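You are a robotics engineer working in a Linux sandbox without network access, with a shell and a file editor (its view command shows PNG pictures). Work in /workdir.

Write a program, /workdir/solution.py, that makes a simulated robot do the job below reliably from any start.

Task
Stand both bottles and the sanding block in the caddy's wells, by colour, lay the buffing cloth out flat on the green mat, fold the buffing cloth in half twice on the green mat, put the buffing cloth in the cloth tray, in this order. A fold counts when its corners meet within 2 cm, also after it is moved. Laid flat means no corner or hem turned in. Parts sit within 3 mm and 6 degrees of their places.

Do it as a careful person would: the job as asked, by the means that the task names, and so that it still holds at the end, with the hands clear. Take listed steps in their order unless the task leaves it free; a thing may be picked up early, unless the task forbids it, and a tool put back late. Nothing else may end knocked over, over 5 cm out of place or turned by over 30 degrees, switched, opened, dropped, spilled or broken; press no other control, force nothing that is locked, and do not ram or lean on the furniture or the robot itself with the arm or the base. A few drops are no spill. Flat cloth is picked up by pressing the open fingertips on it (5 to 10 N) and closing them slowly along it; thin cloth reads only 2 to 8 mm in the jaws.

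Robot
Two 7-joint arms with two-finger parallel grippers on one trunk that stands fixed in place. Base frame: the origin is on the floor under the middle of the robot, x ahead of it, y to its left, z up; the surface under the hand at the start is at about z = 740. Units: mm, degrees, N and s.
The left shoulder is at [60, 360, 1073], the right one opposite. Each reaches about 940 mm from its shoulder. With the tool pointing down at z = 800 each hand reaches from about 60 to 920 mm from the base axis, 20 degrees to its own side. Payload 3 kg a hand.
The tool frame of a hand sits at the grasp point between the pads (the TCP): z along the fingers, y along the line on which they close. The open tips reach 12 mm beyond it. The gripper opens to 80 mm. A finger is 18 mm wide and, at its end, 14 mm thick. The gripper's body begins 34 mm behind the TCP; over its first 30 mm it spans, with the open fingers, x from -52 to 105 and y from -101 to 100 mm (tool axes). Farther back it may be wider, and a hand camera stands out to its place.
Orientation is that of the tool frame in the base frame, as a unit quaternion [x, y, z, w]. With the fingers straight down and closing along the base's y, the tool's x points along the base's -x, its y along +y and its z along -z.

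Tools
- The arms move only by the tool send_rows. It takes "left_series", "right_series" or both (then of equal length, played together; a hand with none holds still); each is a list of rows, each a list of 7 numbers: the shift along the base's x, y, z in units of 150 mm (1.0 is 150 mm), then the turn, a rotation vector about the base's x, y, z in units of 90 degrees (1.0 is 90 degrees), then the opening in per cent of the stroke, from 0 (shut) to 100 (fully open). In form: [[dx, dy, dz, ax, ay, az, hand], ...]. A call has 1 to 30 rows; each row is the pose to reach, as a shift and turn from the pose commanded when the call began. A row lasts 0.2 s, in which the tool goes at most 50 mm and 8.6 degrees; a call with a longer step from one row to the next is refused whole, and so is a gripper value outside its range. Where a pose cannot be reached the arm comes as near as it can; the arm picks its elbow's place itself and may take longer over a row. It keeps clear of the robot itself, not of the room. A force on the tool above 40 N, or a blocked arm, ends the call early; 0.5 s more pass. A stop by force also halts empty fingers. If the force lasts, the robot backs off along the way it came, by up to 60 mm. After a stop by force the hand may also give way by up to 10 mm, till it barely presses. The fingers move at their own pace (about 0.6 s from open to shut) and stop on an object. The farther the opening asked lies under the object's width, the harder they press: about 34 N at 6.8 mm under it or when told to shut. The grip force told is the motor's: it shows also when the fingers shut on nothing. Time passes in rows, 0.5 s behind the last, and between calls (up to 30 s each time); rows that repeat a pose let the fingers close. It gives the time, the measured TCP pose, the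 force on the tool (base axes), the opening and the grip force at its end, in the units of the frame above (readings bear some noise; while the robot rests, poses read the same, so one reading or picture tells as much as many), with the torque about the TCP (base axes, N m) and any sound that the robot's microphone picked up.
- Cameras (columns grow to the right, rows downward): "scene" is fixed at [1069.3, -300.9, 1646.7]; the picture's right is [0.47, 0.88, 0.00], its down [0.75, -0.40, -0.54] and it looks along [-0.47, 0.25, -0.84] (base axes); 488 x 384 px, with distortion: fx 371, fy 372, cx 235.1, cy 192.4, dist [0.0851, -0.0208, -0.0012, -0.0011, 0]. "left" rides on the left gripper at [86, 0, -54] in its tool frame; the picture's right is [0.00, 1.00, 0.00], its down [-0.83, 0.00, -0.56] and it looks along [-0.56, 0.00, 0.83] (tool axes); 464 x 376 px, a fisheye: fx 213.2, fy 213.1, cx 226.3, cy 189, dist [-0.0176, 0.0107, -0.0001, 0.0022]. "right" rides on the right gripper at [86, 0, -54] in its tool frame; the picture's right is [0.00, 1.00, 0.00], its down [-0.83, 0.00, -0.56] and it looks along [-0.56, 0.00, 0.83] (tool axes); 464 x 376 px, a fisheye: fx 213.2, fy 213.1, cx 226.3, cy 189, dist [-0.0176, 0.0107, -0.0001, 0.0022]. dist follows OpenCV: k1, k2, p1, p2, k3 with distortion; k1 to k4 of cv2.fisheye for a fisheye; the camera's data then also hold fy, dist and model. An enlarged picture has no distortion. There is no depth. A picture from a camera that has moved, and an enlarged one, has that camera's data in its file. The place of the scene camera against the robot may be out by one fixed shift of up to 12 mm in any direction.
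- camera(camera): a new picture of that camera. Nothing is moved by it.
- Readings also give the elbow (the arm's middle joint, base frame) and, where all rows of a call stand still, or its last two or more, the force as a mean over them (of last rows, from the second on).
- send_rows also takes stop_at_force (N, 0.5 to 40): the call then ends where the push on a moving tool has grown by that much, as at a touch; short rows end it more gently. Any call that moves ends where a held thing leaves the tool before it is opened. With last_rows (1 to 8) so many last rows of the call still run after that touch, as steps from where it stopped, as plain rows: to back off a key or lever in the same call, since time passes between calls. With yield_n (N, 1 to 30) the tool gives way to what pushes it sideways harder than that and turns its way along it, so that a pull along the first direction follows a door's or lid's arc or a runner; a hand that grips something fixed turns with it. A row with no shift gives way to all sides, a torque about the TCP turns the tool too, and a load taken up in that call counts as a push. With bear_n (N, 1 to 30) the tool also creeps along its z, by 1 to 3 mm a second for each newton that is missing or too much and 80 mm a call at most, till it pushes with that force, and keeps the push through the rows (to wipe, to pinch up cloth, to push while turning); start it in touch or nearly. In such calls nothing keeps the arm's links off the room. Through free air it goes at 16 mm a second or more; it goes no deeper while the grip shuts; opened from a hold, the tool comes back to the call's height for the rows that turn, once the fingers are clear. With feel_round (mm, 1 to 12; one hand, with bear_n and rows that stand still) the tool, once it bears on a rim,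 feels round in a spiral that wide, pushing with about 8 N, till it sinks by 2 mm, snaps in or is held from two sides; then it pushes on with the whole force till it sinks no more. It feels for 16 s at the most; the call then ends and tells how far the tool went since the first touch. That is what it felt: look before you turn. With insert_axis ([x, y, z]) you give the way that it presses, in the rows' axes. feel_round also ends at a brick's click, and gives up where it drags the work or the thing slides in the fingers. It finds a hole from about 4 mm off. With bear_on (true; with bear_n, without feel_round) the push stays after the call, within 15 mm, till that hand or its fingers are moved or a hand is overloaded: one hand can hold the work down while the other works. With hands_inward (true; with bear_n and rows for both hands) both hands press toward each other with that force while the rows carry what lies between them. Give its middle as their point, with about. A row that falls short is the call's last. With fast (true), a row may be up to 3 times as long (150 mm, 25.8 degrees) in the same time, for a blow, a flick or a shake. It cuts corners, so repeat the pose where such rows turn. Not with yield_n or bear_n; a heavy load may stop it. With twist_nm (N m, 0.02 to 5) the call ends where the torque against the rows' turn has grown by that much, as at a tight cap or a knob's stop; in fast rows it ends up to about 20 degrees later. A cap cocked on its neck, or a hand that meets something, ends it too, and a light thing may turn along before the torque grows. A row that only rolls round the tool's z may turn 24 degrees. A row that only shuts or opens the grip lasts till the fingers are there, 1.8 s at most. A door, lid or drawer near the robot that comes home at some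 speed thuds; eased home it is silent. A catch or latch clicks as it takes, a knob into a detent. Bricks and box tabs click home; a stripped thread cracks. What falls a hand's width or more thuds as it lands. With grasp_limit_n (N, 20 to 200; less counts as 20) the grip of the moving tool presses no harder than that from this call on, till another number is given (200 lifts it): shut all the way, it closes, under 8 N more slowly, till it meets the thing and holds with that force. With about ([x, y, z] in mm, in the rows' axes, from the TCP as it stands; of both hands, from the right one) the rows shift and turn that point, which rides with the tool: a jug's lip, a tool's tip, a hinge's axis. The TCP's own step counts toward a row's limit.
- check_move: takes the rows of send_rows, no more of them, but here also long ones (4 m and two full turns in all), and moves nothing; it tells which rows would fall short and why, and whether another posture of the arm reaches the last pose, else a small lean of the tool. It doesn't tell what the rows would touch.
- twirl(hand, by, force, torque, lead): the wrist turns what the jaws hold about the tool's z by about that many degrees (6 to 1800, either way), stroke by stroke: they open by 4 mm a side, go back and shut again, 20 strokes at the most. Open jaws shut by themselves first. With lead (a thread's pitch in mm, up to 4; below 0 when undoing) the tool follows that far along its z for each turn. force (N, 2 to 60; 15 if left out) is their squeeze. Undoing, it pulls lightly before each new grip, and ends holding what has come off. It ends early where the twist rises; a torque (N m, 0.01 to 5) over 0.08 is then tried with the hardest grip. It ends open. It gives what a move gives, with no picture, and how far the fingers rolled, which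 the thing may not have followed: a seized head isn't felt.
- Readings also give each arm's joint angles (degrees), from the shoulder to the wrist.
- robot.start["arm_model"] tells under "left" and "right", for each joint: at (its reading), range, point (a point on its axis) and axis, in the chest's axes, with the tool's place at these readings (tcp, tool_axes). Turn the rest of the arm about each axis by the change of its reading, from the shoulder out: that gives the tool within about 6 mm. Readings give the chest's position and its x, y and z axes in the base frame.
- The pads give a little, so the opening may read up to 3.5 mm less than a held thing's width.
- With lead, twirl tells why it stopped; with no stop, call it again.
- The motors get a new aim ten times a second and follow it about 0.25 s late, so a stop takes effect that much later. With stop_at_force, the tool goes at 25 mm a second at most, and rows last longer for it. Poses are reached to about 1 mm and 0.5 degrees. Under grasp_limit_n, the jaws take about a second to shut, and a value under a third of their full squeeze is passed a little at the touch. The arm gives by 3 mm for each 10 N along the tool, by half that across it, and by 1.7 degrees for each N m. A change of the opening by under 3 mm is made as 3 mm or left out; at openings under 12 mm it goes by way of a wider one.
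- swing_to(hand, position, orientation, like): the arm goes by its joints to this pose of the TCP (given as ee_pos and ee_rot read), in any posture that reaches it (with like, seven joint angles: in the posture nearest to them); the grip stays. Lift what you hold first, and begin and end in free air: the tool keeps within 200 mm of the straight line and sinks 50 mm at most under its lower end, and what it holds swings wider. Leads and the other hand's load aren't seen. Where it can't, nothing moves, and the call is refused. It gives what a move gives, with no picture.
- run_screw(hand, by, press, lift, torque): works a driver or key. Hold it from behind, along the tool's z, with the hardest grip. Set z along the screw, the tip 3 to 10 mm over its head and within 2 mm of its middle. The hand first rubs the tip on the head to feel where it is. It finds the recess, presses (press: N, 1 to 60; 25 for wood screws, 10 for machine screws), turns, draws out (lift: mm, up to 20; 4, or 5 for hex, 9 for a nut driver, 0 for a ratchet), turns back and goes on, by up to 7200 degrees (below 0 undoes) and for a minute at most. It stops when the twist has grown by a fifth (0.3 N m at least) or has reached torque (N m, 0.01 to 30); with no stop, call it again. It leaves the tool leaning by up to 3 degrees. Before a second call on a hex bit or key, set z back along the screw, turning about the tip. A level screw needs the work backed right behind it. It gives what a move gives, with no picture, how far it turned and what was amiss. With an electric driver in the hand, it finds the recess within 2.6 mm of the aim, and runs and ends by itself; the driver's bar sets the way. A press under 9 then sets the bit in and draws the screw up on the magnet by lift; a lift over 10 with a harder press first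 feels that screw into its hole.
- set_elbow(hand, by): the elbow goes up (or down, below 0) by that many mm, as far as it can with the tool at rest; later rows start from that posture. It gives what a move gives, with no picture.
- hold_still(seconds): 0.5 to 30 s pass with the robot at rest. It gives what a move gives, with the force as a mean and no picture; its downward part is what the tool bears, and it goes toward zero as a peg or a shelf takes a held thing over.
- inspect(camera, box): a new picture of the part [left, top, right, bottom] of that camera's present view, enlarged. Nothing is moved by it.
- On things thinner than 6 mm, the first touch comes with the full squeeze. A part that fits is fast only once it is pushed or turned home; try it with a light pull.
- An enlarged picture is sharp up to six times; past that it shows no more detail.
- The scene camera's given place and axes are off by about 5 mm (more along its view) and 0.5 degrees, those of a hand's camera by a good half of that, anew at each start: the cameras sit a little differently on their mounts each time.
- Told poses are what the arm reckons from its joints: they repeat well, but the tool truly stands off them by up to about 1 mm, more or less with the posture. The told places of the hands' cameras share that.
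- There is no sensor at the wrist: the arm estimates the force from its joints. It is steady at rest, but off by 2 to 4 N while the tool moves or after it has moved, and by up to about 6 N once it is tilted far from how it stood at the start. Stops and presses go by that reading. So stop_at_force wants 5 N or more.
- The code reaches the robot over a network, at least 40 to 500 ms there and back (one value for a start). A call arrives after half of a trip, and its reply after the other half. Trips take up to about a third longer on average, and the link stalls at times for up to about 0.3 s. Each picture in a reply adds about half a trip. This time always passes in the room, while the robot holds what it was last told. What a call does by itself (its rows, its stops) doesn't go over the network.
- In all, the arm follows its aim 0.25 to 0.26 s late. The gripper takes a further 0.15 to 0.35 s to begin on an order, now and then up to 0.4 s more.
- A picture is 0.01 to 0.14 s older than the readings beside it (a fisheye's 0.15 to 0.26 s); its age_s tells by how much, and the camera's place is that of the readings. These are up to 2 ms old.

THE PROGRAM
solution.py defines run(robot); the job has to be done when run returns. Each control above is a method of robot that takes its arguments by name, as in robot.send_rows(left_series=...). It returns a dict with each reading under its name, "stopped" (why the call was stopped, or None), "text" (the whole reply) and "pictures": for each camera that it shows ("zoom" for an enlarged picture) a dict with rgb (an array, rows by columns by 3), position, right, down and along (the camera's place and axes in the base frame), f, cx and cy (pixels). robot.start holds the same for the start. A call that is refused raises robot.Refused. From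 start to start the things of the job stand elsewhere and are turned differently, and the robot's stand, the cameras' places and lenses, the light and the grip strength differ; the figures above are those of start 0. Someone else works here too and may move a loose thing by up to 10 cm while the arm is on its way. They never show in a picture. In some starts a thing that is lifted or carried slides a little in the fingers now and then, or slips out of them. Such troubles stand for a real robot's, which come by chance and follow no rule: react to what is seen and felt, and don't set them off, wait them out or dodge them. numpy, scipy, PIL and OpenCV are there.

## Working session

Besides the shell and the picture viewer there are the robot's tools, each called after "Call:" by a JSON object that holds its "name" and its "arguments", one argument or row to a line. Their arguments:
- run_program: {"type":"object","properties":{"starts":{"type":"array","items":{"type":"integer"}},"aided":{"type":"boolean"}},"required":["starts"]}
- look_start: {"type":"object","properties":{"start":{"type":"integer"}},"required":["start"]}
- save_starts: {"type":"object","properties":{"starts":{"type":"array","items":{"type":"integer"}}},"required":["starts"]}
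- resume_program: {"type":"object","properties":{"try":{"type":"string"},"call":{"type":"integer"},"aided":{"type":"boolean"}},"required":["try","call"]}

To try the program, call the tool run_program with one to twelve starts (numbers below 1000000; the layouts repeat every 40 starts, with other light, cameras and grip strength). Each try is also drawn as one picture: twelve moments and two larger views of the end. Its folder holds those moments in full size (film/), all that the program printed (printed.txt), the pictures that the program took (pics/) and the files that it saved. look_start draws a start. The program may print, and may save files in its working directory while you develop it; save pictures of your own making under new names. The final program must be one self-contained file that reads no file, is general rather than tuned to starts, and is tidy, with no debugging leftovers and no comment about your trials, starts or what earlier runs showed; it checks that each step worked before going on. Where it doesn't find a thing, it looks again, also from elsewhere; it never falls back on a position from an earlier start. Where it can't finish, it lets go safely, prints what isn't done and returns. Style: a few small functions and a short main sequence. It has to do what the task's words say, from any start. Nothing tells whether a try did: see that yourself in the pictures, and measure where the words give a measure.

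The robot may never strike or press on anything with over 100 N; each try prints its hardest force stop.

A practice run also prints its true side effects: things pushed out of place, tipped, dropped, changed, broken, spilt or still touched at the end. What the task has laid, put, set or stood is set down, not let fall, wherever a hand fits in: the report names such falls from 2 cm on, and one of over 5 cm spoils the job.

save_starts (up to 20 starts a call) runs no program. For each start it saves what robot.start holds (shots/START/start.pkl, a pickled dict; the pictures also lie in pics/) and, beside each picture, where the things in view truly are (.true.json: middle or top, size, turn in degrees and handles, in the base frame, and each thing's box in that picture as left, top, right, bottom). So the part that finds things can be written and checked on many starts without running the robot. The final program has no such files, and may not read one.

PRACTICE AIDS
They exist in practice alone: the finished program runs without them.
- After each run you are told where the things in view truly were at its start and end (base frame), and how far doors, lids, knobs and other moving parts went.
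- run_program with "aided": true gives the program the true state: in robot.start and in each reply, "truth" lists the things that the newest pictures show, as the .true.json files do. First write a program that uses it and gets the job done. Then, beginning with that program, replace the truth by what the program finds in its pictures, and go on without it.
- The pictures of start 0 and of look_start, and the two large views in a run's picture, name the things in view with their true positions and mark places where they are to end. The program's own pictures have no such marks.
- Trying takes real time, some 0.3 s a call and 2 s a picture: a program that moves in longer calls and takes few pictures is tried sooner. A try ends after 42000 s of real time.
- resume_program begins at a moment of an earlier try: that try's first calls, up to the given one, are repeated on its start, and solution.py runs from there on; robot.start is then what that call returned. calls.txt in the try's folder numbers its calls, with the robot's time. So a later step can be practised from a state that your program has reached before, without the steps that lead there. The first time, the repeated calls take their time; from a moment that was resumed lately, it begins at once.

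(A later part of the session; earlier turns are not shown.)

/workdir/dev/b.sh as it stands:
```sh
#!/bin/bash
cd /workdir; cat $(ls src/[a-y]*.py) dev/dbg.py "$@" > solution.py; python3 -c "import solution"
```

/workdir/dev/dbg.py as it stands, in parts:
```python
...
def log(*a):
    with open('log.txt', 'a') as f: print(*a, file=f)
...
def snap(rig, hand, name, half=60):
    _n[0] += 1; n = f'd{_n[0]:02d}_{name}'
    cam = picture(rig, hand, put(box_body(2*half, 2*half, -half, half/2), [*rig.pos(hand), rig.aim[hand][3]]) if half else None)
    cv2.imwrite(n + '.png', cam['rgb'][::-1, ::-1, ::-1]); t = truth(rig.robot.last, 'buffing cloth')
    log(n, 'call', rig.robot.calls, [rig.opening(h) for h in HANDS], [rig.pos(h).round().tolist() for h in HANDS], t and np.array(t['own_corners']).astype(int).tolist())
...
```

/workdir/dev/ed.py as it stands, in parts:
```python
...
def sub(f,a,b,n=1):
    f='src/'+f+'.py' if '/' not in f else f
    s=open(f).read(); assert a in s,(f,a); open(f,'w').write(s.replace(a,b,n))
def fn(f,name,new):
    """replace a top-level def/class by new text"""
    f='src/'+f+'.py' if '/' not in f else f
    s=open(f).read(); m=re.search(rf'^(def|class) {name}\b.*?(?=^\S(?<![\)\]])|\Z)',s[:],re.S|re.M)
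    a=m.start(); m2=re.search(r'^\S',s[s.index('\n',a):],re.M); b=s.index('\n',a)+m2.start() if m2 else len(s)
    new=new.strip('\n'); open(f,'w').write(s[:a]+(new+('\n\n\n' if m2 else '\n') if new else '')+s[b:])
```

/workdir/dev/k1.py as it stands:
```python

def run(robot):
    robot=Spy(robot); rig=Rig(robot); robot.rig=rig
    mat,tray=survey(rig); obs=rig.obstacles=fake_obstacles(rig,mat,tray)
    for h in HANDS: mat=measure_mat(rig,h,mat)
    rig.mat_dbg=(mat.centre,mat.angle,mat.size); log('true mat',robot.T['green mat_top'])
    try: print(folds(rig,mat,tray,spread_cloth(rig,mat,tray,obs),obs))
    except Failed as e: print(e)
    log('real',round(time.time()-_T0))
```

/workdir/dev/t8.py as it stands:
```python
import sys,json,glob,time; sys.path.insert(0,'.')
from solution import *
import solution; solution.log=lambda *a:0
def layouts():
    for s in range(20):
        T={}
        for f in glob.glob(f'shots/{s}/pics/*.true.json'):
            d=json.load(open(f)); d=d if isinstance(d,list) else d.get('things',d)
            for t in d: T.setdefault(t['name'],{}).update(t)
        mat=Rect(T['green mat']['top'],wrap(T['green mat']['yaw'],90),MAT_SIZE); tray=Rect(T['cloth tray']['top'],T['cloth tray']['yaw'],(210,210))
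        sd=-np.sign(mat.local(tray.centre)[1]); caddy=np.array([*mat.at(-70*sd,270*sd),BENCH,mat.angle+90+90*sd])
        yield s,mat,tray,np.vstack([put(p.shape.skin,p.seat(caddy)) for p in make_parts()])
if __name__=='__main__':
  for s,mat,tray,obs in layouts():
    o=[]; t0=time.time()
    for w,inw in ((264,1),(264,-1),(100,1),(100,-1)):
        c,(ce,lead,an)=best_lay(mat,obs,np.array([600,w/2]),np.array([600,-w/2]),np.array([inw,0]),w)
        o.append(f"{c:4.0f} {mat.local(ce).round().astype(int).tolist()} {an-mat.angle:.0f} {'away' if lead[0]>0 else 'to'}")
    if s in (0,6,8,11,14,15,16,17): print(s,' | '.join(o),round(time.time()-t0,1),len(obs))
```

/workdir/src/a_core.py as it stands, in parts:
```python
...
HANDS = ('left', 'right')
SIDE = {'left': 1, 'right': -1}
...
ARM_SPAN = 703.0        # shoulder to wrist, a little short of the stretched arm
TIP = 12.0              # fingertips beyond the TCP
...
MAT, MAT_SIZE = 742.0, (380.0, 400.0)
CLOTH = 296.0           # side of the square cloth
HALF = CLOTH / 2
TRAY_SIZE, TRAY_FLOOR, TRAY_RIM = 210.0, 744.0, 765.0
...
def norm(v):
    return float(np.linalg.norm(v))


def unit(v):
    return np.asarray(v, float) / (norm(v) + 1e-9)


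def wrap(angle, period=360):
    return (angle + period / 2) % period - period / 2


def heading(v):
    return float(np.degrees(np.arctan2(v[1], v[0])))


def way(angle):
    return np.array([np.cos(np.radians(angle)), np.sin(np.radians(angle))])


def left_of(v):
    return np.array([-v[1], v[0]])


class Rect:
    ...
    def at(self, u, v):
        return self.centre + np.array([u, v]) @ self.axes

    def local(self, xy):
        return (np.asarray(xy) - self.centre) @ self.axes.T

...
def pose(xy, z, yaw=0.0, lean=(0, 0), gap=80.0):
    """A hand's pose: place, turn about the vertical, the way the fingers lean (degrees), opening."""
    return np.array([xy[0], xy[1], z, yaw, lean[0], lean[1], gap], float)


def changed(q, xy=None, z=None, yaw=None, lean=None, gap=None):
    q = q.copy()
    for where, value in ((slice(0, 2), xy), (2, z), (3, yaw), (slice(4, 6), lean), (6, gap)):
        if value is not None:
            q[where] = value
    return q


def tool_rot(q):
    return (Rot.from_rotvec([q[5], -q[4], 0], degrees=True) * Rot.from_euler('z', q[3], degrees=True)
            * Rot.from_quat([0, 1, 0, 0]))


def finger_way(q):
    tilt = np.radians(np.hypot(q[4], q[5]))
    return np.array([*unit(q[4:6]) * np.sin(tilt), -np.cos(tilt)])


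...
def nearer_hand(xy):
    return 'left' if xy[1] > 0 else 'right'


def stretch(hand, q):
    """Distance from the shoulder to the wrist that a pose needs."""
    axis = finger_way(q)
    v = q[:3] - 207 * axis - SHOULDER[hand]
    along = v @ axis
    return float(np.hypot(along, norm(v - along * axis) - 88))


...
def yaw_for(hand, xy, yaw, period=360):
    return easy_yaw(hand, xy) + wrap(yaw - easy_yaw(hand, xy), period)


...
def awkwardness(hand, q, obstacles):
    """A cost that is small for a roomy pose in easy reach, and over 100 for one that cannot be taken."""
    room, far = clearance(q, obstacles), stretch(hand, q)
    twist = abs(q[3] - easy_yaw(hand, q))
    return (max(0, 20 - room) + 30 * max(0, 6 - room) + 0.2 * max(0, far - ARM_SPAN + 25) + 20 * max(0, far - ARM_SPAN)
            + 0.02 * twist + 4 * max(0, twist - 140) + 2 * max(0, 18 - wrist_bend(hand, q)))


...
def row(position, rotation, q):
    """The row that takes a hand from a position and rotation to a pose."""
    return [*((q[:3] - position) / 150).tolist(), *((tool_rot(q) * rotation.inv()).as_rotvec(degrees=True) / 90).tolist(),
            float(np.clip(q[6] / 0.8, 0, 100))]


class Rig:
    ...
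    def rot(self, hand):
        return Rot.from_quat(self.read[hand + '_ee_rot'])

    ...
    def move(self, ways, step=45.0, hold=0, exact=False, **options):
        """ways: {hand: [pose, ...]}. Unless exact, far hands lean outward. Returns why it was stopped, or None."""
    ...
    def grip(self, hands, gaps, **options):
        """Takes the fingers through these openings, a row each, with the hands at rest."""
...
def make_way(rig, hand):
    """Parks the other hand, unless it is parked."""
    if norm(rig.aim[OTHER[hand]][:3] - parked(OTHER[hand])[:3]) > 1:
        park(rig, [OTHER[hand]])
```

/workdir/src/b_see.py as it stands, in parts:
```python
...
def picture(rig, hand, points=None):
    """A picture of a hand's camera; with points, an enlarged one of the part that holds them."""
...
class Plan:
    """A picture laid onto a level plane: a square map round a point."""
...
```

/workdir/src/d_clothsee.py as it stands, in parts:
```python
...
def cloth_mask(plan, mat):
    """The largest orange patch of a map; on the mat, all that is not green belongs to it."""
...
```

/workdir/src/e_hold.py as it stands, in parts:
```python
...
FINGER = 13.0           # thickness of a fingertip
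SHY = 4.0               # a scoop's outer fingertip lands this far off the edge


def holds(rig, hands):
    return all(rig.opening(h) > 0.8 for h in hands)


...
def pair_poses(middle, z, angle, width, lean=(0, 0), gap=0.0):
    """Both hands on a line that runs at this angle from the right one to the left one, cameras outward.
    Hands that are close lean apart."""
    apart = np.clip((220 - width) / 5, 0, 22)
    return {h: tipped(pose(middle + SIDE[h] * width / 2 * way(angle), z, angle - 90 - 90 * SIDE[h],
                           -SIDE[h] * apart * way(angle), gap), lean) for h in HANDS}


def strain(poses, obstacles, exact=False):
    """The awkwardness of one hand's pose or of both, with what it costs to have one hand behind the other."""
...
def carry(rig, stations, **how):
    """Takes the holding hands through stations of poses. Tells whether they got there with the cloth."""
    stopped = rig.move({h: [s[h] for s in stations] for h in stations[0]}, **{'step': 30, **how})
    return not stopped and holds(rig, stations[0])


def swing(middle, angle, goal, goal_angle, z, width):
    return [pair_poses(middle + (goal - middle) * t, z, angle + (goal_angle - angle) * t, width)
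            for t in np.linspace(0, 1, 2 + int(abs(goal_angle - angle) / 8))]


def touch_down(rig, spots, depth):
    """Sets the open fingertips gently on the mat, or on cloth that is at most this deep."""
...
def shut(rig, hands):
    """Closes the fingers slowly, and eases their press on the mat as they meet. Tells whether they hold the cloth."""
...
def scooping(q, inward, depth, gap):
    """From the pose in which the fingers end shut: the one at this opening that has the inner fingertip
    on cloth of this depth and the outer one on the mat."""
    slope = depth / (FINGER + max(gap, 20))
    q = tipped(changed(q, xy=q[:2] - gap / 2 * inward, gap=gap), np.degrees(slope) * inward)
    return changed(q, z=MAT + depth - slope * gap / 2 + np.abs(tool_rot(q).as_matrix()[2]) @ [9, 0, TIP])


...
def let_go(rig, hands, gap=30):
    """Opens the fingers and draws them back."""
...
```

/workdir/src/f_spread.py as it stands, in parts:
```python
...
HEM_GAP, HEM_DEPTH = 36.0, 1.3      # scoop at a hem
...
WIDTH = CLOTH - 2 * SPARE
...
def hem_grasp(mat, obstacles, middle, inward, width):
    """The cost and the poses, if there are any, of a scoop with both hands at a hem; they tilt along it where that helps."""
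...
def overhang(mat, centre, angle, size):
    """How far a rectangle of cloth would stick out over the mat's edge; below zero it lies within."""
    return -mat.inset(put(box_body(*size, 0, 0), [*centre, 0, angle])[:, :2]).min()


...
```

View /workdir/dev/m1.png

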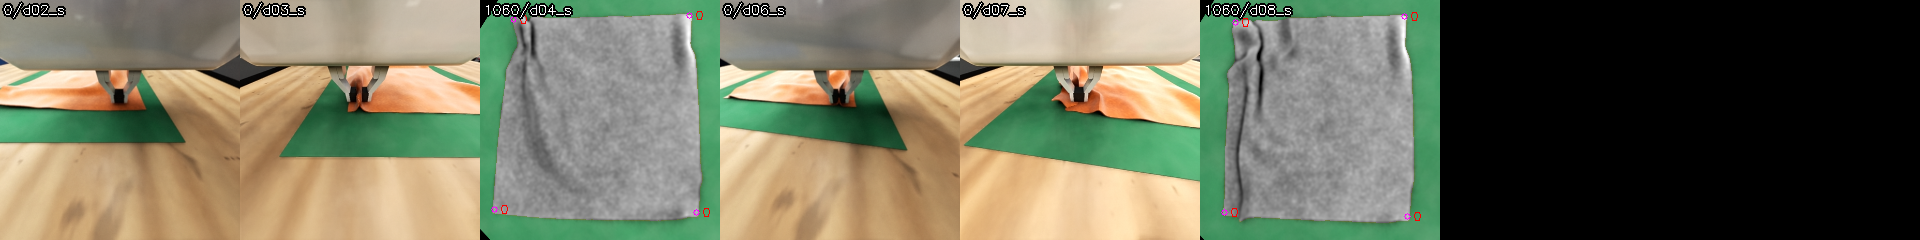

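```bash
cd /workdir; cat dev/t15.py dev/ed.py dev/base.py | head -70; cat src/c2_parts.py
```

```text
import sys; sys.path.insert(0,'dev')
from t8 import *
for s,mat,tray,obs in layouts():
    if s not in (6,14): continue
    obs=np.vstack([obs,[[*tray.at(*p),TRAY_RIM] for t in np.linspace(-105,105,15) for e in (-105,105) for p in ((t,e),(e,t))]])
    st,an=place_for_folds(mat,obs); c,h,sp,path,a,b=end_over_end(obs,st-HALF*way(an),st+HALF*way(an))
    print(s,mat.centre.round(),round(mat.angle),'tray',mat.local(tray.centre).round(),mat.local(st).round(),round(an-mat.angle),round(c),h)
    inward=unit(b-a)
    for name,P in (('scoop',{h:scooping(q,inward,4,END_GAP) for h,q in sp.items()}),('end',path[-1])):
        for hh,q in P.items(): print('  ',name,hh,q.round().tolist(),'aw',round(awkwardness(hh,q,obs)),'room',round(clearance(q,obs)),'body',round(body_height(q)),'str',round(stretch(hh,q)),'tw',round(q[3]-easy_yaw(hh,q)),'wb',round(wrist_bend(hh,q)))
import re
def sub(f,a,b,n=1):
    f='src/'+f+'.py' if '/' not in f else f
    s=open(f).read(); assert a in s,(f,a); open(f,'w').write(s.replace(a,b,n))
def fn(f,name,new):
    """replace a top-level def/class by new text"""
    f='src/'+f+'.py' if '/' not in f else f
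    s=open(f).read(); m=re.search(rf'^(def|class) {name}\b.*?(?=^\S(?<![\)\]])|\Z)',s[:],re.S|re.M)
    a=m.start(); m2=re.search(r'^\S',s[s.index('\n',a):],re.M); b=s.index('\n',a)+m2.start() if m2 else len(s)
    new=new.strip('\n'); open(f,'w').write(s[:a]+(new+('\n\n\n' if m2 else '\n') if new else '')+s[b:])
import numpy as np, cv2, pickle, json, time
from scipy.spatial.transform import Rotation as Rot

HANDS = ('left', 'right')
SIDE = {'left': 1, 'right': -1}
OTHER = {'left': 'right', 'right': 'left'}
DOWN = Rot.from_quat([0, 1, 0, 0])
def unit(v): v=np.asarray(v,float); return v/(np.linalg.norm(v)+1e-9)
def wrap(a,m=360): return (a+m/2)%m-m/2
def heading(v): return float(np.degrees(np.arctan2(v[1],v[0])))
def way(a): return np.array([np.cos(np.radians(a)),np.sin(np.radians(a))])
def tool_rot(yaw,lean=(0,0)):
    """lean: xy vector, degrees, the way that the fingers point"""
    return Rot.from_rotvec([lean[1],-lean[0],0],degrees=True)*Rot.from_euler('z',yaw,degrees=True)*DOWN
def pose(p,yaw=0,lean=(0,0),gap=80): return np.array([*p,yaw,*lean,gap],float)

class Rig:
    def __init__(s, robot):
        s.robot = robot; s.last = robot.start
        s.gap = {h: 0.0 if robot.start[h+'_gripper_force']>5 else float(min(80,robot.start[h+'_opening'])) for h in HANDS}
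    def pos(s,h): return np.array(s.last[h+'_ee_pos'],float)
    def rot(s,h): return Rot.from_quat(s.last[h+'_ee_rot'])
    def pose(s,h):
        R=s.rot(h); z=R.apply([0,0,1]); lean=unit(z[:2])*np.degrees(np.arccos(np.clip(-z[2],-1,1)))
        yaw=(tool_rot(0,lean).inv()*R).as_rotvec(degrees=True)[2]*-1
        mid=s.mid_yaw(h,s.pos(h))
        return pose(s.pos(h),mid+wrap(yaw-mid),lean,s.gap[h])
    def mid_yaw(s,h,p): return -45*SIDE[h]+heading(np.array(p[:2])-[60,360*SIDE[h]])
    def yaw_near(s,h,p,yaw,m=180):
        mid=s.mid_yaw(h,p); return mid+wrap(yaw-mid,m)
    def note(s,r):
        if 'left_ee_pos' in r: s.last=r
        return r
    def at(s,h,p=None,yaw=None,lean=None,gap=None,z=None,base=None):
        q=s.pose(h) if base is None else base.copy()
        if p is not None: q[:len(p)]=p
        if z is not None: q[2]=z
        if yaw is not None: q[3]=yaw
        if lean is not None: q[4:6]=lean
        if gap is not None: q[6]=gap
        return q
    def move(s, goals, step=40.0, turn=7.5, hold=0, **kw):
        n_way=max(len(v) for v in goals.values())
        cur={h:s.pose(h) for h in goals}; path={h:[] for h in goals}
        for i in range(n_way):
            tg={h:ws[min(i,len(ws)-1)] for h,ws in goals.items()}
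            n=int(np.ceil(max(max(np.linalg.norm((tg[h]-cur[h])[:3])/step,np.linalg.norm((tg[h]-cur[h])[3:6])/turn,np.linalg.norm((tg[h]-cur[h])[3:6]*[1,0,0])/turn+np.linalg.norm((tg[h]-cur[h])[4:6])/turn*0.6,0.01) for h in goals)))
            for h in goals:
                path[h]+=[cur[h]+(tg[h]-cur[h])*k/n for k in range(1,n+1)]
                cur[h]=tg[h]


# ---------------------------------------------------------------- filling the caddy

PLAY = 22.0             # by which the open fingers are wider than a part
SLIDE = 21.0            # room under a carried part, which may slide in the fingers


def holding(hand, shape, place, yaw, tilt, depth):
    """The pose that holds a part at a place; the fingers tilt about the line on which they close."""
    width = shape.size[1 if shape.round or abs(wrap(yaw - place[3], 180)) < 45 else 0]
    return pose(place, place[2] + shape.top - depth, yaw_for(hand, place, yaw), tilt * way(yaw), width + PLAY)


def easiest(hand, poses, obstacles):
    return min(((awkwardness(hand, q, obstacles), q) for q in poses), key=lambda e: e[0])


def best_grasp(hand, part, seat, obstacles):
    """The cost and the two poses of the best way to take a part and to seat it."""
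    shape, options = part.shape, []
    grips = [(range(0, 360, 15), d) for d in (28, 21)] if shape.round else [((0, 180), 9), ((90, 270), 9)]
    for tilt in (0, -12, 12, -24, 24, -36, 36, -45, -54):
        if options and min(o[0] for o in options) < abs(tilt) / 3:
            break
        for rank, (turns, depth) in enumerate(grips):
            (to_take, take), (to_give, give) = (
                easiest(hand, [holding(hand, shape, p, p[3] + turn, tilt, depth) for turn in turns], obstacles)
                for p in (part.place, seat))
            options.append((to_take + to_give + abs(tilt) / 3 + 8 * rank, take, give))
    return min(options, key=lambda o: o[0])


def surroundings(part, parts, caddy, clutter, seated=()):
    """Points over all that stands round a part, with some of the others thought of as seated."""
    others = [p for p in parts if p is not part]
    return np.vstack([clutter] + [put(p.sleeve[1::2], caddy) for p in others]
                     + [put(p.shape.skin, p.seat(caddy) if p in seated else p.place) for p in others])


def next_part(hand, parts, loose, caddy, clutter):
    """Picks the order that leaves the hand most room. Returns its first part with its cost and poses."""
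    orders = [[(p, frozenset(order[:i])) for i, p in enumerate(order)] for order in itertools.permutations(loose)]
    plans = {(p, done): best_grasp(hand, p, p.seat(caddy), surroundings(p, parts, caddy, clutter, done))
             for p, done in set(itertools.chain(*orders))}
    order = min(orders, key=lambda steps: sum(plans[s][0] for s in steps))
    log('order', [(s[0].name, round(plans[s][0])) for s in order])
    return (order[0][0], *plans[order[0]])


def grips(rig, hand, q):
    """Whether the fingers press on a thing as wide as the one that a pose was made for."""
    return abs(rig.opening(hand) + 1 - (q[6] - PLAY)) < 5 and rig.read[hand + '_gripper_force'] > 8


def take_part(rig, hand, part, q):
    """Hovers over a part, makes sure that it is still there, and grips it."""
    rig.move({hand: [changed(q, z=BENCH + 290), changed(q, z=BENCH + 180)]})
    if not rig.move({hand: [changed(q, z=BENCH + part.shape.top + 28)]}, hold=2, exact=True, stop_at_force=12):
        cam = picture(rig, hand)
        score, place = fit_part(cam, colour_mask(cam['rgb'], part.colour), part.shape, part.place)
        turn = 0 if part.shape.round else place[3] - part.place[3]
        log('hover', part.name, (place - part.place).round(1), round(score, 2), q.round())
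        dbg_pic(rig, 'hover')
        q = changed(q, xy=put(q[:3] - part.place[:3], [*place[:3], turn])[:2], yaw=q[3] + turn,
                    lean=q[4:6] @ way(q[3]) * way(q[3] + turn))
        if (score > 0.5 and norm(place[:2] - part.place[:2]) < 14
                and not rig.move({hand: [q]}, step=20, exact=True, stop_at_force=10)):
            rig.grip([hand], [q[6] - PLAY + 4, 0, 0])
            log('grip', rig.opening(hand), rig.read[hand + '_gripper_force'], rig.pos(hand))
            if grips(rig, hand, q):
                return True
            rig.grip([hand], [q[6]])
    rig.rise(hand, BENCH + 180)
    return False


def carry_way(start, goal, vias, obstacles):
    """Poses that carry an upright part by way of some points, no higher than what is in the way calls for."""
    corners = np.array([start[:2], *vias, goal[:2]])
    run = np.r_[0, np.cumsum(np.linalg.norm(np.diff(corners, axis=0), axis=1))]
    tilt, foot = goal[4:6] @ way(goal[3]), min(start[2], goal[2])
    path, lifts = [], []
    for t in np.linspace(0, 1, 3 + int(max(abs(goal[3] - start[3]) / 7, run[-1] / 22))):
        yaw = start[3] + t * (goal[3] - start[3])
        q = pose([np.interp(t * run[-1], run, c) for c in corners.T], foot, yaw, tilt * way(yaw), 0)
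        lift = max([BENCH, *obstacles[np.linalg.norm(obstacles[:, :2] - q[:2], axis=1) < 42, 2]]) - BENCH + SLIDE
        while lift < 130 and clearance(changed(q, z=foot + lift, gap=goal[6] - PLAY), obstacles) < 9:
            lift += 12
        path.append(q)
        lifts.append(min(lift, 150))
    lifts[0], lifts[-1] = max(lifts[0], start[2] - foot), max(lifts[-1], WELL_RIM - BENCH + SLIDE)
    return [changed(q, z=foot + lift) for q, lift in zip(path, ndimage.maximum_filter1d(lifts, 3))]


def lower_part(rig, hand, goal):
    """Lowers the held part till it stands, feeling for the hole if it meets a rim. Tells whether it went down."""
    def height():
        return rig.pos(hand)[2] - goal[2]

    if rig.move({hand: [changed(goal, z=goal[2] + 20 + SLIDE, gap=0)]}, step=20, exact=True) or not grips(rig, hand, goal):
        return False
    rig.move({hand: [changed(goal, z=goal[2] - 2, gap=0)]}, step=5, exact=True, stop_at_force=8)
    log('seat', (rig.pos(hand) - goal[:3]).round(1), rig.read[hand + '_ft_force'])
    for _ in range(2):
        if 3 < height() < 19 and grips(rig, hand, goal):
            rig.move({hand: [changed(rig.measured(hand, 0), z=goal[2] - 1)]}, step=3, exact=True, stop_at_force=10)
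            log('pushed', (rig.pos(hand) - goal[:3]).round(1))
    if 13 < height() < 26 and grips(rig, hand, goal):
        rig.grip([hand], [0] * 3, bear_n=10, feel_round=6, insert_axis=[0, 0, -1])
        log('felt', (rig.pos(hand) - goal[:3]).round(1))
    return height() <= 13


def release_part(rig, hand):
    rig.grip([hand], [min(rig.opening(hand) + 16, 80)])
    rig.rise(hand, max(rig.pos(hand)[2], BENCH + 170))


def seat_part(rig, hand, part, take, give, beside, obstacles):
    """Takes a part into its well from the side; one that will not go in is stood back on the bench."""
    if not take_part(rig, hand, part, take):
        return
    start, gate = rig.aim[hand], give[:2] + 75 * beside
    detour = 90 * left_of(unit(gate - start[:2]))
    path = min((carry_way(start, give, vias, obstacles) for vias in
                ([], [gate], *([(start[:2] + gate) / 2 + k * detour, gate] for k in (-1, 1)))),
               key=lambda poses: sum(q[2] - start[2] + 10 for q in poses))
    stopped = rig.move({hand: path}, step=28, exact=True)
    log('carried', [int(q[2] - start[2]) for q in path], rig.opening(hand))
    if (stopped or not lower_part(rig, hand, give)) and grips(rig, hand, give):
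        reached = np.argmin([norm(q[:2] - rig.pos(hand)[:2]) for q in path])
        rig.move({hand: [changed(q, z=q[2] + 10) for q in path[reached::-1]]}, step=28, exact=True)
        rig.move({hand: [start]}, step=5, exact=True, stop_at_force=8)
    part.dropped |= not grips(rig, hand, give)
    release_part(rig, hand)


def stand_up(rig, hand, part, obstacles):
    """Takes a fallen part near its top, turns it upright and sets it down."""
    shape, place = part.shape, part.place
    reach = shape.size[0] / 2 - 9
    xy, low, high = place[:2] + reach * way(place[3]), max(shape.top / 2, shape.top - 9 - 20 * (len(shape.pieces) > 1)), shape.size[0] - 9
    spots = [xy] + [xy + 60 * way(a) for a in range(0, 360, 60)]
    options = []
    for flip, tilt in itertools.product((1, -1), (10, 20, 28, 36, 45)):
        yaw, gap = place[3] + 90 - 90 * flip, shape.size[1] + PLAY
        after = flip * min(90 - tilt, 62 if high < 50 else 80)
        take = pose(xy, BENCH + low, yaw_for(hand, xy, yaw), -flip * tilt * way(yaw), gap)
        cost, give = easiest(hand, [pose(s, BENCH + high + 1, yaw_for(hand, s, a), after * way(a), gap)
                                    for s in spots if np.linalg.norm(obstacles[:, :2] - s, axis=1).min() > 55 or s is xy
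                                    for a in heading(flip * outward(hand, s)) + np.arange(-60, 61, 20)], obstacles)
        options.append((cost + awkwardness(hand, take, obstacles) + 0.3 * abs(after) + 90 - tilt - abs(after), take, give))
    cost, take, give = min(options, key=lambda o: o[0])
    log('stand up', round(cost), take.round(), give.round())
    if cost < 300 and take_part(rig, hand, part, take):
        take = rig.aim[hand]
        tilts = np.linspace(take[4:6] @ way(take[3]), give[4:6] @ way(give[3]), 20)
        path = [changed(q, z=BENCH + 210, lean=t * way(q[3]), gap=0) for q, t in zip(np.linspace(take, give, 20), tilts)]
        if not rig.move({hand: path + [changed(give, z=give[2] + 70, gap=0)]}, exact=True):
            rig.move({hand: [changed(give, z=give[2] - 3, gap=0)]}, step=5, exact=True, stop_at_force=6)
        log('stood', rig.pos(hand) - give[:3])
        release_part(rig, hand)


def fill_caddy(rig, mat, tray):
    """Stands the three parts in their wells. Returns points all over the filled caddy."""
    side = -np.sign(mat.local(tray.centre)[1])
    hand, around = 'left' if side > 0 else 'right', mat.at(0, side * 310)
    parts = make_parts()
    loose, misses, calibrated = parts, 0, False
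    for attempt in range(16):
        cam = look_over_parts(rig, hand, around, misses)
        dbg_pic(rig, 'wide')
        caddy = spot_caddy(cam, parts, around)
        misses += 1
        if misses > 7:
            break
        if caddy is None:
            continue
        around = (mat.at(0, side * 330) + caddy[:2]) / 2
        if not calibrated:
            calibrated = calibrate(rig, hand, parts, caddy)
            cam = remounted(cam, rig.mount[hand])
        caddy, loose = check_caddy(rig, hand, parts, caddy)
        sleeves = np.vstack([put(p.sleeve[1::2], caddy) for p in parts])
        if not loose:
            return np.vstack([put(p.shape.skin, p.place) for p in parts] + [sleeves])
        if not all(spot_part(cam, p, caddy) for p in loose):
            continue
        misses, clutter = 0, spot_clutter(cam, caddy, mat)
        if parts[0] in loose and parts[0].dropped:
            find_block_top(rig, hand, parts[0])
        rig.settle(hand, ELBOW_IN)
        fallen, upright = ([p for p in loose if p.shape.fallen == state] for state in (True, False))
        part, cost, take, give = next_part(hand, parts, upright, caddy, clutter) if upright else [np.inf] * 4
        if fallen and cost > 100:
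            part = fallen[attempt % len(fallen)]
        obstacles = np.vstack([surroundings(part, parts, caddy, clutter), sleeves])
        if part.shape.fallen:
            stand_up(rig, hand, part, obstacles)
        else:
            seat_part(rig, hand, part, take, give, side * mat.axes[1], obstacles)
    raise Failed('not in the caddy: ' + ', '.join(p.name for p in loose))
```

```bash
cd /workdir; cp src/g_fold.py dev/g_fold_old.txt; cat dev/t8.py; python3 - <<'E'
import sys; sys.path.insert(0,'dev')
from ed import *
sub('e_hold','SHY = 4.0 ','SHY = 5.0 ')
fn('e_hold','scoop','''
def level(rig, hand, inward):
    """Tilts a hand till both fingertips bear alike. Returns how much higher the inner one is."""
    gap = rig.aim[hand][6]
    for _ in range(5):
        rig.grip([hand], [gap] * 3, bear_n=LEVEL_PRESS)
        force = np.array(rig.read[hand + '_ft_force'])
        moment = 1000 * np.array(rig.read[hand + '_moment']) + np.cross([0, 0, TIP], force)
        bias = moment[:2] @ left_of(inward) / max(force[2], 3) / (gap + FINGER) * 2
        log('  level', hand, round(bias, 2))
        if abs(bias) < 0.42:
            break
        turn = 0.7 * np.clip(bias, -1, 1) * left_of(inward) / 90
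        rig.read = rig.robot.send_rows(**{hand + '_series': [[0, 0, 0, *turn.tolist(), 0, gap / 0.8]]})
    axis = rig.rot(hand).apply([0, 1, 0])
    return axis[2] * np.sign(axis[:2] @ inward) * (gap + FINGER)


def scoop(rig, spots, inward, depth, gap, firm=False):
    """Takes all layers at an edge: the inner fingertip pins them while the outer one gathers them along the mat."""
    if not touch_down(rig, {h: scooping(q, inward, depth, gap) for h, q in spots.items()}, 3):
        return False
    series = {}
    for h, q in spots.items():
        felt = level(rig, h, inward) if firm else depth
        log('  depth', round(felt, 1))
        path = [scooping(q, inward, felt, g) for g in np.linspace(gap, 12, int(gap / (4 if firm else 5)))]
        rows = [changed(a, z=a[2] + 1.5, gap=b[6]) for a, b in zip(path, path[1:] + path[-1:])] if firm else path[1:]
        series[h + '_series'] = [row(path[0][:3], tool_rot(path[0]), p) for p in rows]
    rig.read = rig.robot.send_rows(**series)
    return shut(rig, spots)
''')
sub('e_hold','def holds(','LEVEL_PRESS = 14\n\n\ndef holds(')
E
cat > src/g_fold.py <<'E'


# ---------------------------------------------------------------- folding and stowing the cloth

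FOLD_GAP, LANDING = 50.0, 33.0                      # scoop for the first fold, and how far short of the lower hem it ends
END_GAP, END_DEPTH, END_WIDTH = 58.0, 1.7, 92.0     # scoop at the end of the once folded cloth
END_INSET, END_LANDING, END_SKEW = 26.0, 46.0, 6.0
SPINE_GAP, SPINE_DEPTH = 44.0, 3.3                  # scoop at the second crease


def seen_near(rig, hand, mat, xy):
    """The points of cloth round a place on the mat, from that place, as the camera of a holding hand shows them."""
    plan = Plan(picture(rig, hand), xy, 70, MAT + 3, 0.7)
    mask = ndimage.binary_opening(cloth_mask(plan, mat), iterations=2)
    return plan.points[mask.ravel(), :2] - xy


def corner_near(rig, hand, mat, xy, back, out):
    """The corner of the lying cloth near a place, whose two edges face these ways."""
    points = seen_near(rig, hand, mat, xy)
    if len(points) < 500:
        return xy
    points = points[np.linalg.norm(points - points[np.argmax(points @ (out + back))], axis=1) < 30]
    return xy + np.percentile(points @ back, 98) * back + np.percentile(points @ out, 99) * out


def at_edge(spots, outline, inward, gap):
    """The poses of a scoop, each shifted to where the edge truly is in front of its fingers."""
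    def shift(xy):
        points = outline[np.abs((outline - xy) @ left_of(inward)) < 13] - xy
        return min(points @ inward, default=SHY - gap) + gap - SHY

    return {h: changed(q, xy=q[:2] + shift(q[:2] + TIP * finger_way(q)[:2]) * inward) for h, q in spots.items()}


def zigzag(start, angle, steps):
    return [pair_poses(start + run * way(angle - 90), MAT + z, angle, WIDTH) for run, z in steps]


def reaching_pair(middle, z, angle):
    """Both hands one behind the other, tilted as far as the farther one needs it and lifted clear of the bench."""
    for tilt in range(0, 31, 2):
        poses = pair_poses(middle, z, angle, END_WIDTH, tilt * np.sign(way(angle)[0]) * way(angle))
        if all(stretch(h, q) < ARM_SPAN for h, q in poses.items()):
            break
    lift = max(0, 9 - min(map(body_height, poses.values())))
    return {h: changed(q, z=z + lift) for h, q in poses.items()}


def end_over_end(obstacles, a, b):
    """The cost, the poses to scoop and those to carry for the easiest way to lay corner a of the once folded cloth
    onto corner b. Its open side runs between them and faces the robot."""
    options, inward = [], unit(b - a)
    across = -left_of(inward) * np.sign(inward[1])
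    start = a + (END_INSET + END_WIDTH / 2) * across
    for hand, tilt in itertools.product(HANDS, (0, 7)):
        angle = 90 + wrap(heading(-SIDE[hand] * across) - 90)
        spots = pair_poses(start + (END_GAP - SHY) * inward, MAT + 17, angle, END_WIDTH, tilt * across)
        path = [reaching_pair(start + run * inward + END_SKEW * run / 250 * across, MAT + z, angle)
                for run, z in ((68, 50), (105, 86), (HALF, 100), (195, 88), (norm(b - a) - END_LANDING, 34))]
        cost = (strain({h: scooping(q, inward, END_DEPTH, END_GAP) for h, q in spots.items()}, obstacles, True)
                + strain(path[-1], obstacles, True) + tilt)
        options.append((cost, spots, path))
    return min(options, key=first)


def place_for_folds(mat, obstacles, side):
    """Where the open side of the once folded cloth is best laid, for its end on this side to be folded over:
    its middle and its angle."""
    def cost(start, angle):
        end = side * HALF * way(angle)
        return (sum(end_over_end(obstacles, start + (shift + 1) * end, start + (shift - 1) * end)[0] for shift in (-0.1, 0.1))
                + 6 * max(0, 20 + overhang(mat, start + HALF / 2 * way(angle - 90), angle, (CLOTH, HALF))))

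    return min(((mat.at(-168 + 2.6 * abs(turn), v), mat.angle + 90 + turn)
                for turn in (0, 6, -6, 12, -12, 18, -18) for v in (0, 15, -15, 30, -30)), key=lambda place: cost(*place))


def fold_once(rig, mat, sheet, start, angle):
    """Lifts the flat cloth by its near hem, lays half of it away from the robot and the other half back on top,
    onto the lower corners as they are seen."""
    (_, spots), middle = min(((hem_grasp(mat, rig.obstacles, m, unit(sheet.centre - m), WIDTH), m) for m in sheet.middles
                              if m[0] < sheet.centre[0] - 60), key=lambda o: o[0][0])
    inward = unit(sheet.centre - middle)
    facing = heading(inward) + 90
    lift = zigzag(middle, facing, [(60, 150)]) + swing(middle + 90 * inward, facing, start - 66 * way(angle - 90), angle, MAT + 315, WIDTH)
    if not (spots and scoop(rig, at_edge(spots, sheet.outline, inward, FOLD_GAP), inward, HEM_DEPTH, FOLD_GAP, True) and carry(rig, lift, hold=5)
            and carry(rig, zigzag(start, angle, ((-66, 270), (210, 130), (170, 108), (120, 78))), step=22, hold=1)):
        return False
    for steps in ([(LANDING + 35, 62)], [(LANDING + 16, 36), (LANDING, 22)]):
        left, right = (corner_near(rig, h, mat, start + SIDE[h] * HALF * way(angle), way(angle + 90), SIDE[h] * way(angle))
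                       for h in HANDS)
        log('  corners', left.round(), right.round(), ((left + right) / 2 - start).round())
        start, angle = (left + right) / 2, heading(left - right)
        if not carry(rig, zigzag(start, angle, steps), step=15, hold=1):
            return False
    let_go(rig, HANDS)
    return True


def smooth(rig, start, end, height):
    """Strokes over the cloth with the open fingers abreast."""
    hand = nearer_hand(end)
    q = min((pose(end, MAT + TIP + height, yaw_for(hand, end, heading(end - start) + turn), gap=66) for turn in (0, 180)),
            key=lambda p: awkwardness(hand, p, rig.obstacles))
    make_way(rig, hand)
    rig.move({hand: [changed(rig.aim[hand], z=930), changed(q, xy=start, z=930)]})
    rig.move({hand: [changed(q, xy=start, z=q[2] + 16)]}, step=30, exact=True)
    rig.move({hand: [changed(q, xy=start + 20 * unit(end - start)), q, changed(q, z=q[2] + 30)]}, step=10, exact=True)


def fold_again(rig, strip, a, b):
    """Lays the end of the once folded cloth with corner a onto the one with corner b, and strokes it flat."""
    cost, spots, path = end_over_end(rig.obstacles, a, b)
    log('fold again', round(cost), [round(p['left'][2] - MAT) for p in path])
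    inward = unit(b - a)
    if not (scoop(rig, at_edge(spots, strip.outline, inward, END_GAP), inward, END_DEPTH, END_GAP, True)
            and carry(rig, path, step=18, hold=1, exact=True)):
        return False
    for h in HANDS: snap(rig, h, 's', 90)  # DBG
    let_go(rig, HANDS)
    middle = b - 66 * left_of(inward) * np.sign(inward[1])
    dbg_side(rig, middle - 60 * inward)
    smooth(rig, middle - 120 * inward, middle + 12 * inward, 9)
    return True


def stow(rig, mat, tray, square, lead):
    """Takes the folded cloth by its second crease, which faces this way, and draws it over the rim into the tray."""
    hand = 'left' if mat.local(tray.centre)[1] > 0 else 'right'
    middle = max(square.middles, key=lambda m: m @ lead)
    lead, into = unit(middle - square.centre), SIDE[hand] * tray.axes[1]
    spots = at_edge({hand: pose(middle, MAT + 17, yaw_for(hand, middle, heading(lead) + 90, 180), gap=0)}, square.outline, -lead, SPINE_GAP)
    q = spots[hand]
    inside = changed(q, z=TRAY_RIM + 35, yaw=q[3] + wrap(heading(into) - heading(lead)))
    path = [changed(q, xy=q[:2] + 20 * lead, z=inside[2]), changed(inside, xy=tray.centre - 110 * into),
            changed(inside, xy=tray.centre - 20 * into), changed(inside, xy=tray.centre + 50 * into, z=TRAY_FLOOR + 20)]
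    if not (scoop(rig, spots, -lead, SPINE_DEPTH, SPINE_GAP, True) and carry(rig, [{hand: p} for p in path], step=15, hold=1)):
        return False
    let_go(rig, [hand])
    return True
E
cat > dev/t16.py <<'E'
import sys; sys.path.insert(0,'dev')
from t8 import *
for s,mat,tray,obs in layouts():
    obs=np.vstack([obs,[[*tray.at(*p),TRAY_RIM] for t in np.linspace(-105,105,15) for e in (-105,105) for p in ((t,e),(e,t))]])
    sd=np.sign(mat.local(tray.centre)[1]); o=[]
    for side in (sd,-sd):
        st,an=place_for_folds(mat,obs,side); c,sp,path=end_over_end(obs,st+side*HALF*way(an),st-side*HALF*way(an))
        o.append((mat.local(st).round().astype(int).tolist(),round(an-mat.angle),round(c),round(path[-1]['left'][2]-MAT)))
    print(s,mat.centre.round(),round(mat.angle),'tray',mat.local(tray.centre).round(),round(tray.angle-mat.angle),*o)
E
time python3 dev/t16.py
```

```text
import sys,json,glob,time; sys.path.insert(0,'.')
from solution import *
import solution; solution.log=lambda *a:0
def layouts():
    for s in range(20):
        T={}
        for f in glob.glob(f'shots/{s}/pics/*.true.json'):
            d=json.load(open(f)); d=d if isinstance(d,list) else d.get('things',d)
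            for t in d: T.setdefault(t['name'],{}).update(t)
        mat=Rect(T['green mat']['top'],wrap(T['green mat']['yaw'],90),MAT_SIZE); tray=Rect(T['cloth tray']['top'],T['cloth tray']['yaw'],(210,210))
        sd=-np.sign(mat.local(tray.centre)[1]); caddy=np.array([*mat.at(-70*sd,270*sd),BENCH,mat.angle+90+90*sd])
        yield s,mat,tray,np.vstack([put(p.shape.skin,p.seat(caddy)) for p in make_parts()])
if __name__=='__main__':
  for s,mat,tray,obs in layouts():
    o=[]; t0=time.time()
    for w,inw in ((264,1),(264,-1),(100,1),(100,-1)):
        c,(ce,lead,an)=best_lay(mat,obs,np.array([600,w/2]),np.array([600,-w/2]),np.array([inw,0]),w)
        o.append(f"{c:4.0f} {mat.local(ce).round().astype(int).tolist()} {an-mat.angle:.0f} {'away' if lead[0]>0 else 'to'}")
    if s in (0,6,8,11,14,15,16,17): print(s,' | '.join(o),round(time.time()-t0,1),len(obs))Traceback (most recent call last):
  File "/workdir/dev/t16.py", line 7, in <module>
    st,an=place_for_folds(mat,obs,side); c,sp,path=end_over_end(obs,st+side*HALF*way(an),st-side*HALF*way(an))
          ~~~~~~~~~~~~~~~^^^^^^^^^^^^^^
TypeError: place_for_folds() takes 2 positional arguments but 3 were given

real	0m0.393s
user	0m0.546s
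sys	0m0.036s
```

```bash
cd /workdir; dev/b.sh dev/q.py dev/k1.py; time python3 dev/t16.py
```

```text
0 [609. -15.] 0 tray [ 82. 368.] -17 ([-168, 30], 90, 91, 34) ([-137, 0], 78, 91, 34)
1 [676.  40.] 0 tray [ -22. -344.] -9 ([-152, 15], 96, 169, 34) ([-137, -30], 102, 142, 34)
2 [634.  75.] 2 tray [-21. 354.] -1 ([-137, 0], 102, 70, 34) ([-152, 15], 96, 73, 34)
3 [650. -18.] 3 tray [116. 363.] -1 ([-168, 30], 90, 112, 34) ([-137, 0], 78, 107, 34)
4 [695. -17.] -4 tray [ -74. -365.] -9 ([-152, -15], 84, 156, 34) ([-168, -15], 90, 315, 34)
5 [686.  50.] -4 tray [ 64. 338.] -6 ([-121, -15], 108, 154, 34) ([-152, 15], 96, 225, 34)
6 [ 748. -235.] -14 tray [  33. -366.] -15 ([-121, 30], 72, 113, 34) ([-152, -15], 84, 132, 34)
7 [705.  66.] 6 tray [ 34. 372.] -20 ([-152, 15], 96, 116, 34) ([-168, 30], 90, 179, 34)
8 [728. 127.] 10 tray [-124. -355.] 6 ([-168, 15], 90, 174, 34) ([-152, -15], 96, 133, 34)
9 [695. 104.] 8 tray [ -54. -349.] 3 ([-152, 0], 96, 127, 34) ([-152, -15], 96, 91, 34)
10 [627.  96.] -3 tray [ 51. 325.] -2 ([-121, -15], 108, 62, 34) ([-121, -15], 108, 67, 34)
11 [698. 151.] -2 tray [ 48. 375.] 25 ([-121, -15], 108, 95, 34) ([-121, 0], 108, 135, 34)
12 [680.   2.] 2 tray [ -42. -345.] -3 ([-152, -15], 84, 186, 34) ([-152, -15], 96, 185, 34)
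13 [638.  34.] -2 tray [162. 324.] -5 ([-137, 0], 102, 83, 34) ([-152, 15], 96, 104, 34)
14 [709. 166.] -9 tray [ 57. 348.] 13 ([-121, -30], 108, 204, 34) ([-121, -15], 108, 233, 34)
15 [724.  32.] 8 tray [  6. 359.] 16 ([-152, 15], 96, 190, 34) ([-137, -15], 78, 397, 56)
16 [739. 107.] 11 tray [ -94. -358.] 14 ([-168, 30], 90, 214, 34) ([-152, -15], 96, 172, 34)
17 [ 688. -132.] -5 tray [ -23. -344.] -12 ([-121, 15], 72, 62, 34) ([-152, -15], 84, 88, 34)
18 [653.  34.] 7 tray [ 16. 355.] 1 ([-168, 30], 90, 86, 34) ([-168, 30], 90, 94, 34)
19 [613.  19.] -1 tray [ 50. 372.] -7 ([-152, 15], 96, 79, 34) ([-152, 15], 96, 93, 34)
real	0m54.132s
user	0m54.266s
sys	0m0.052s
```

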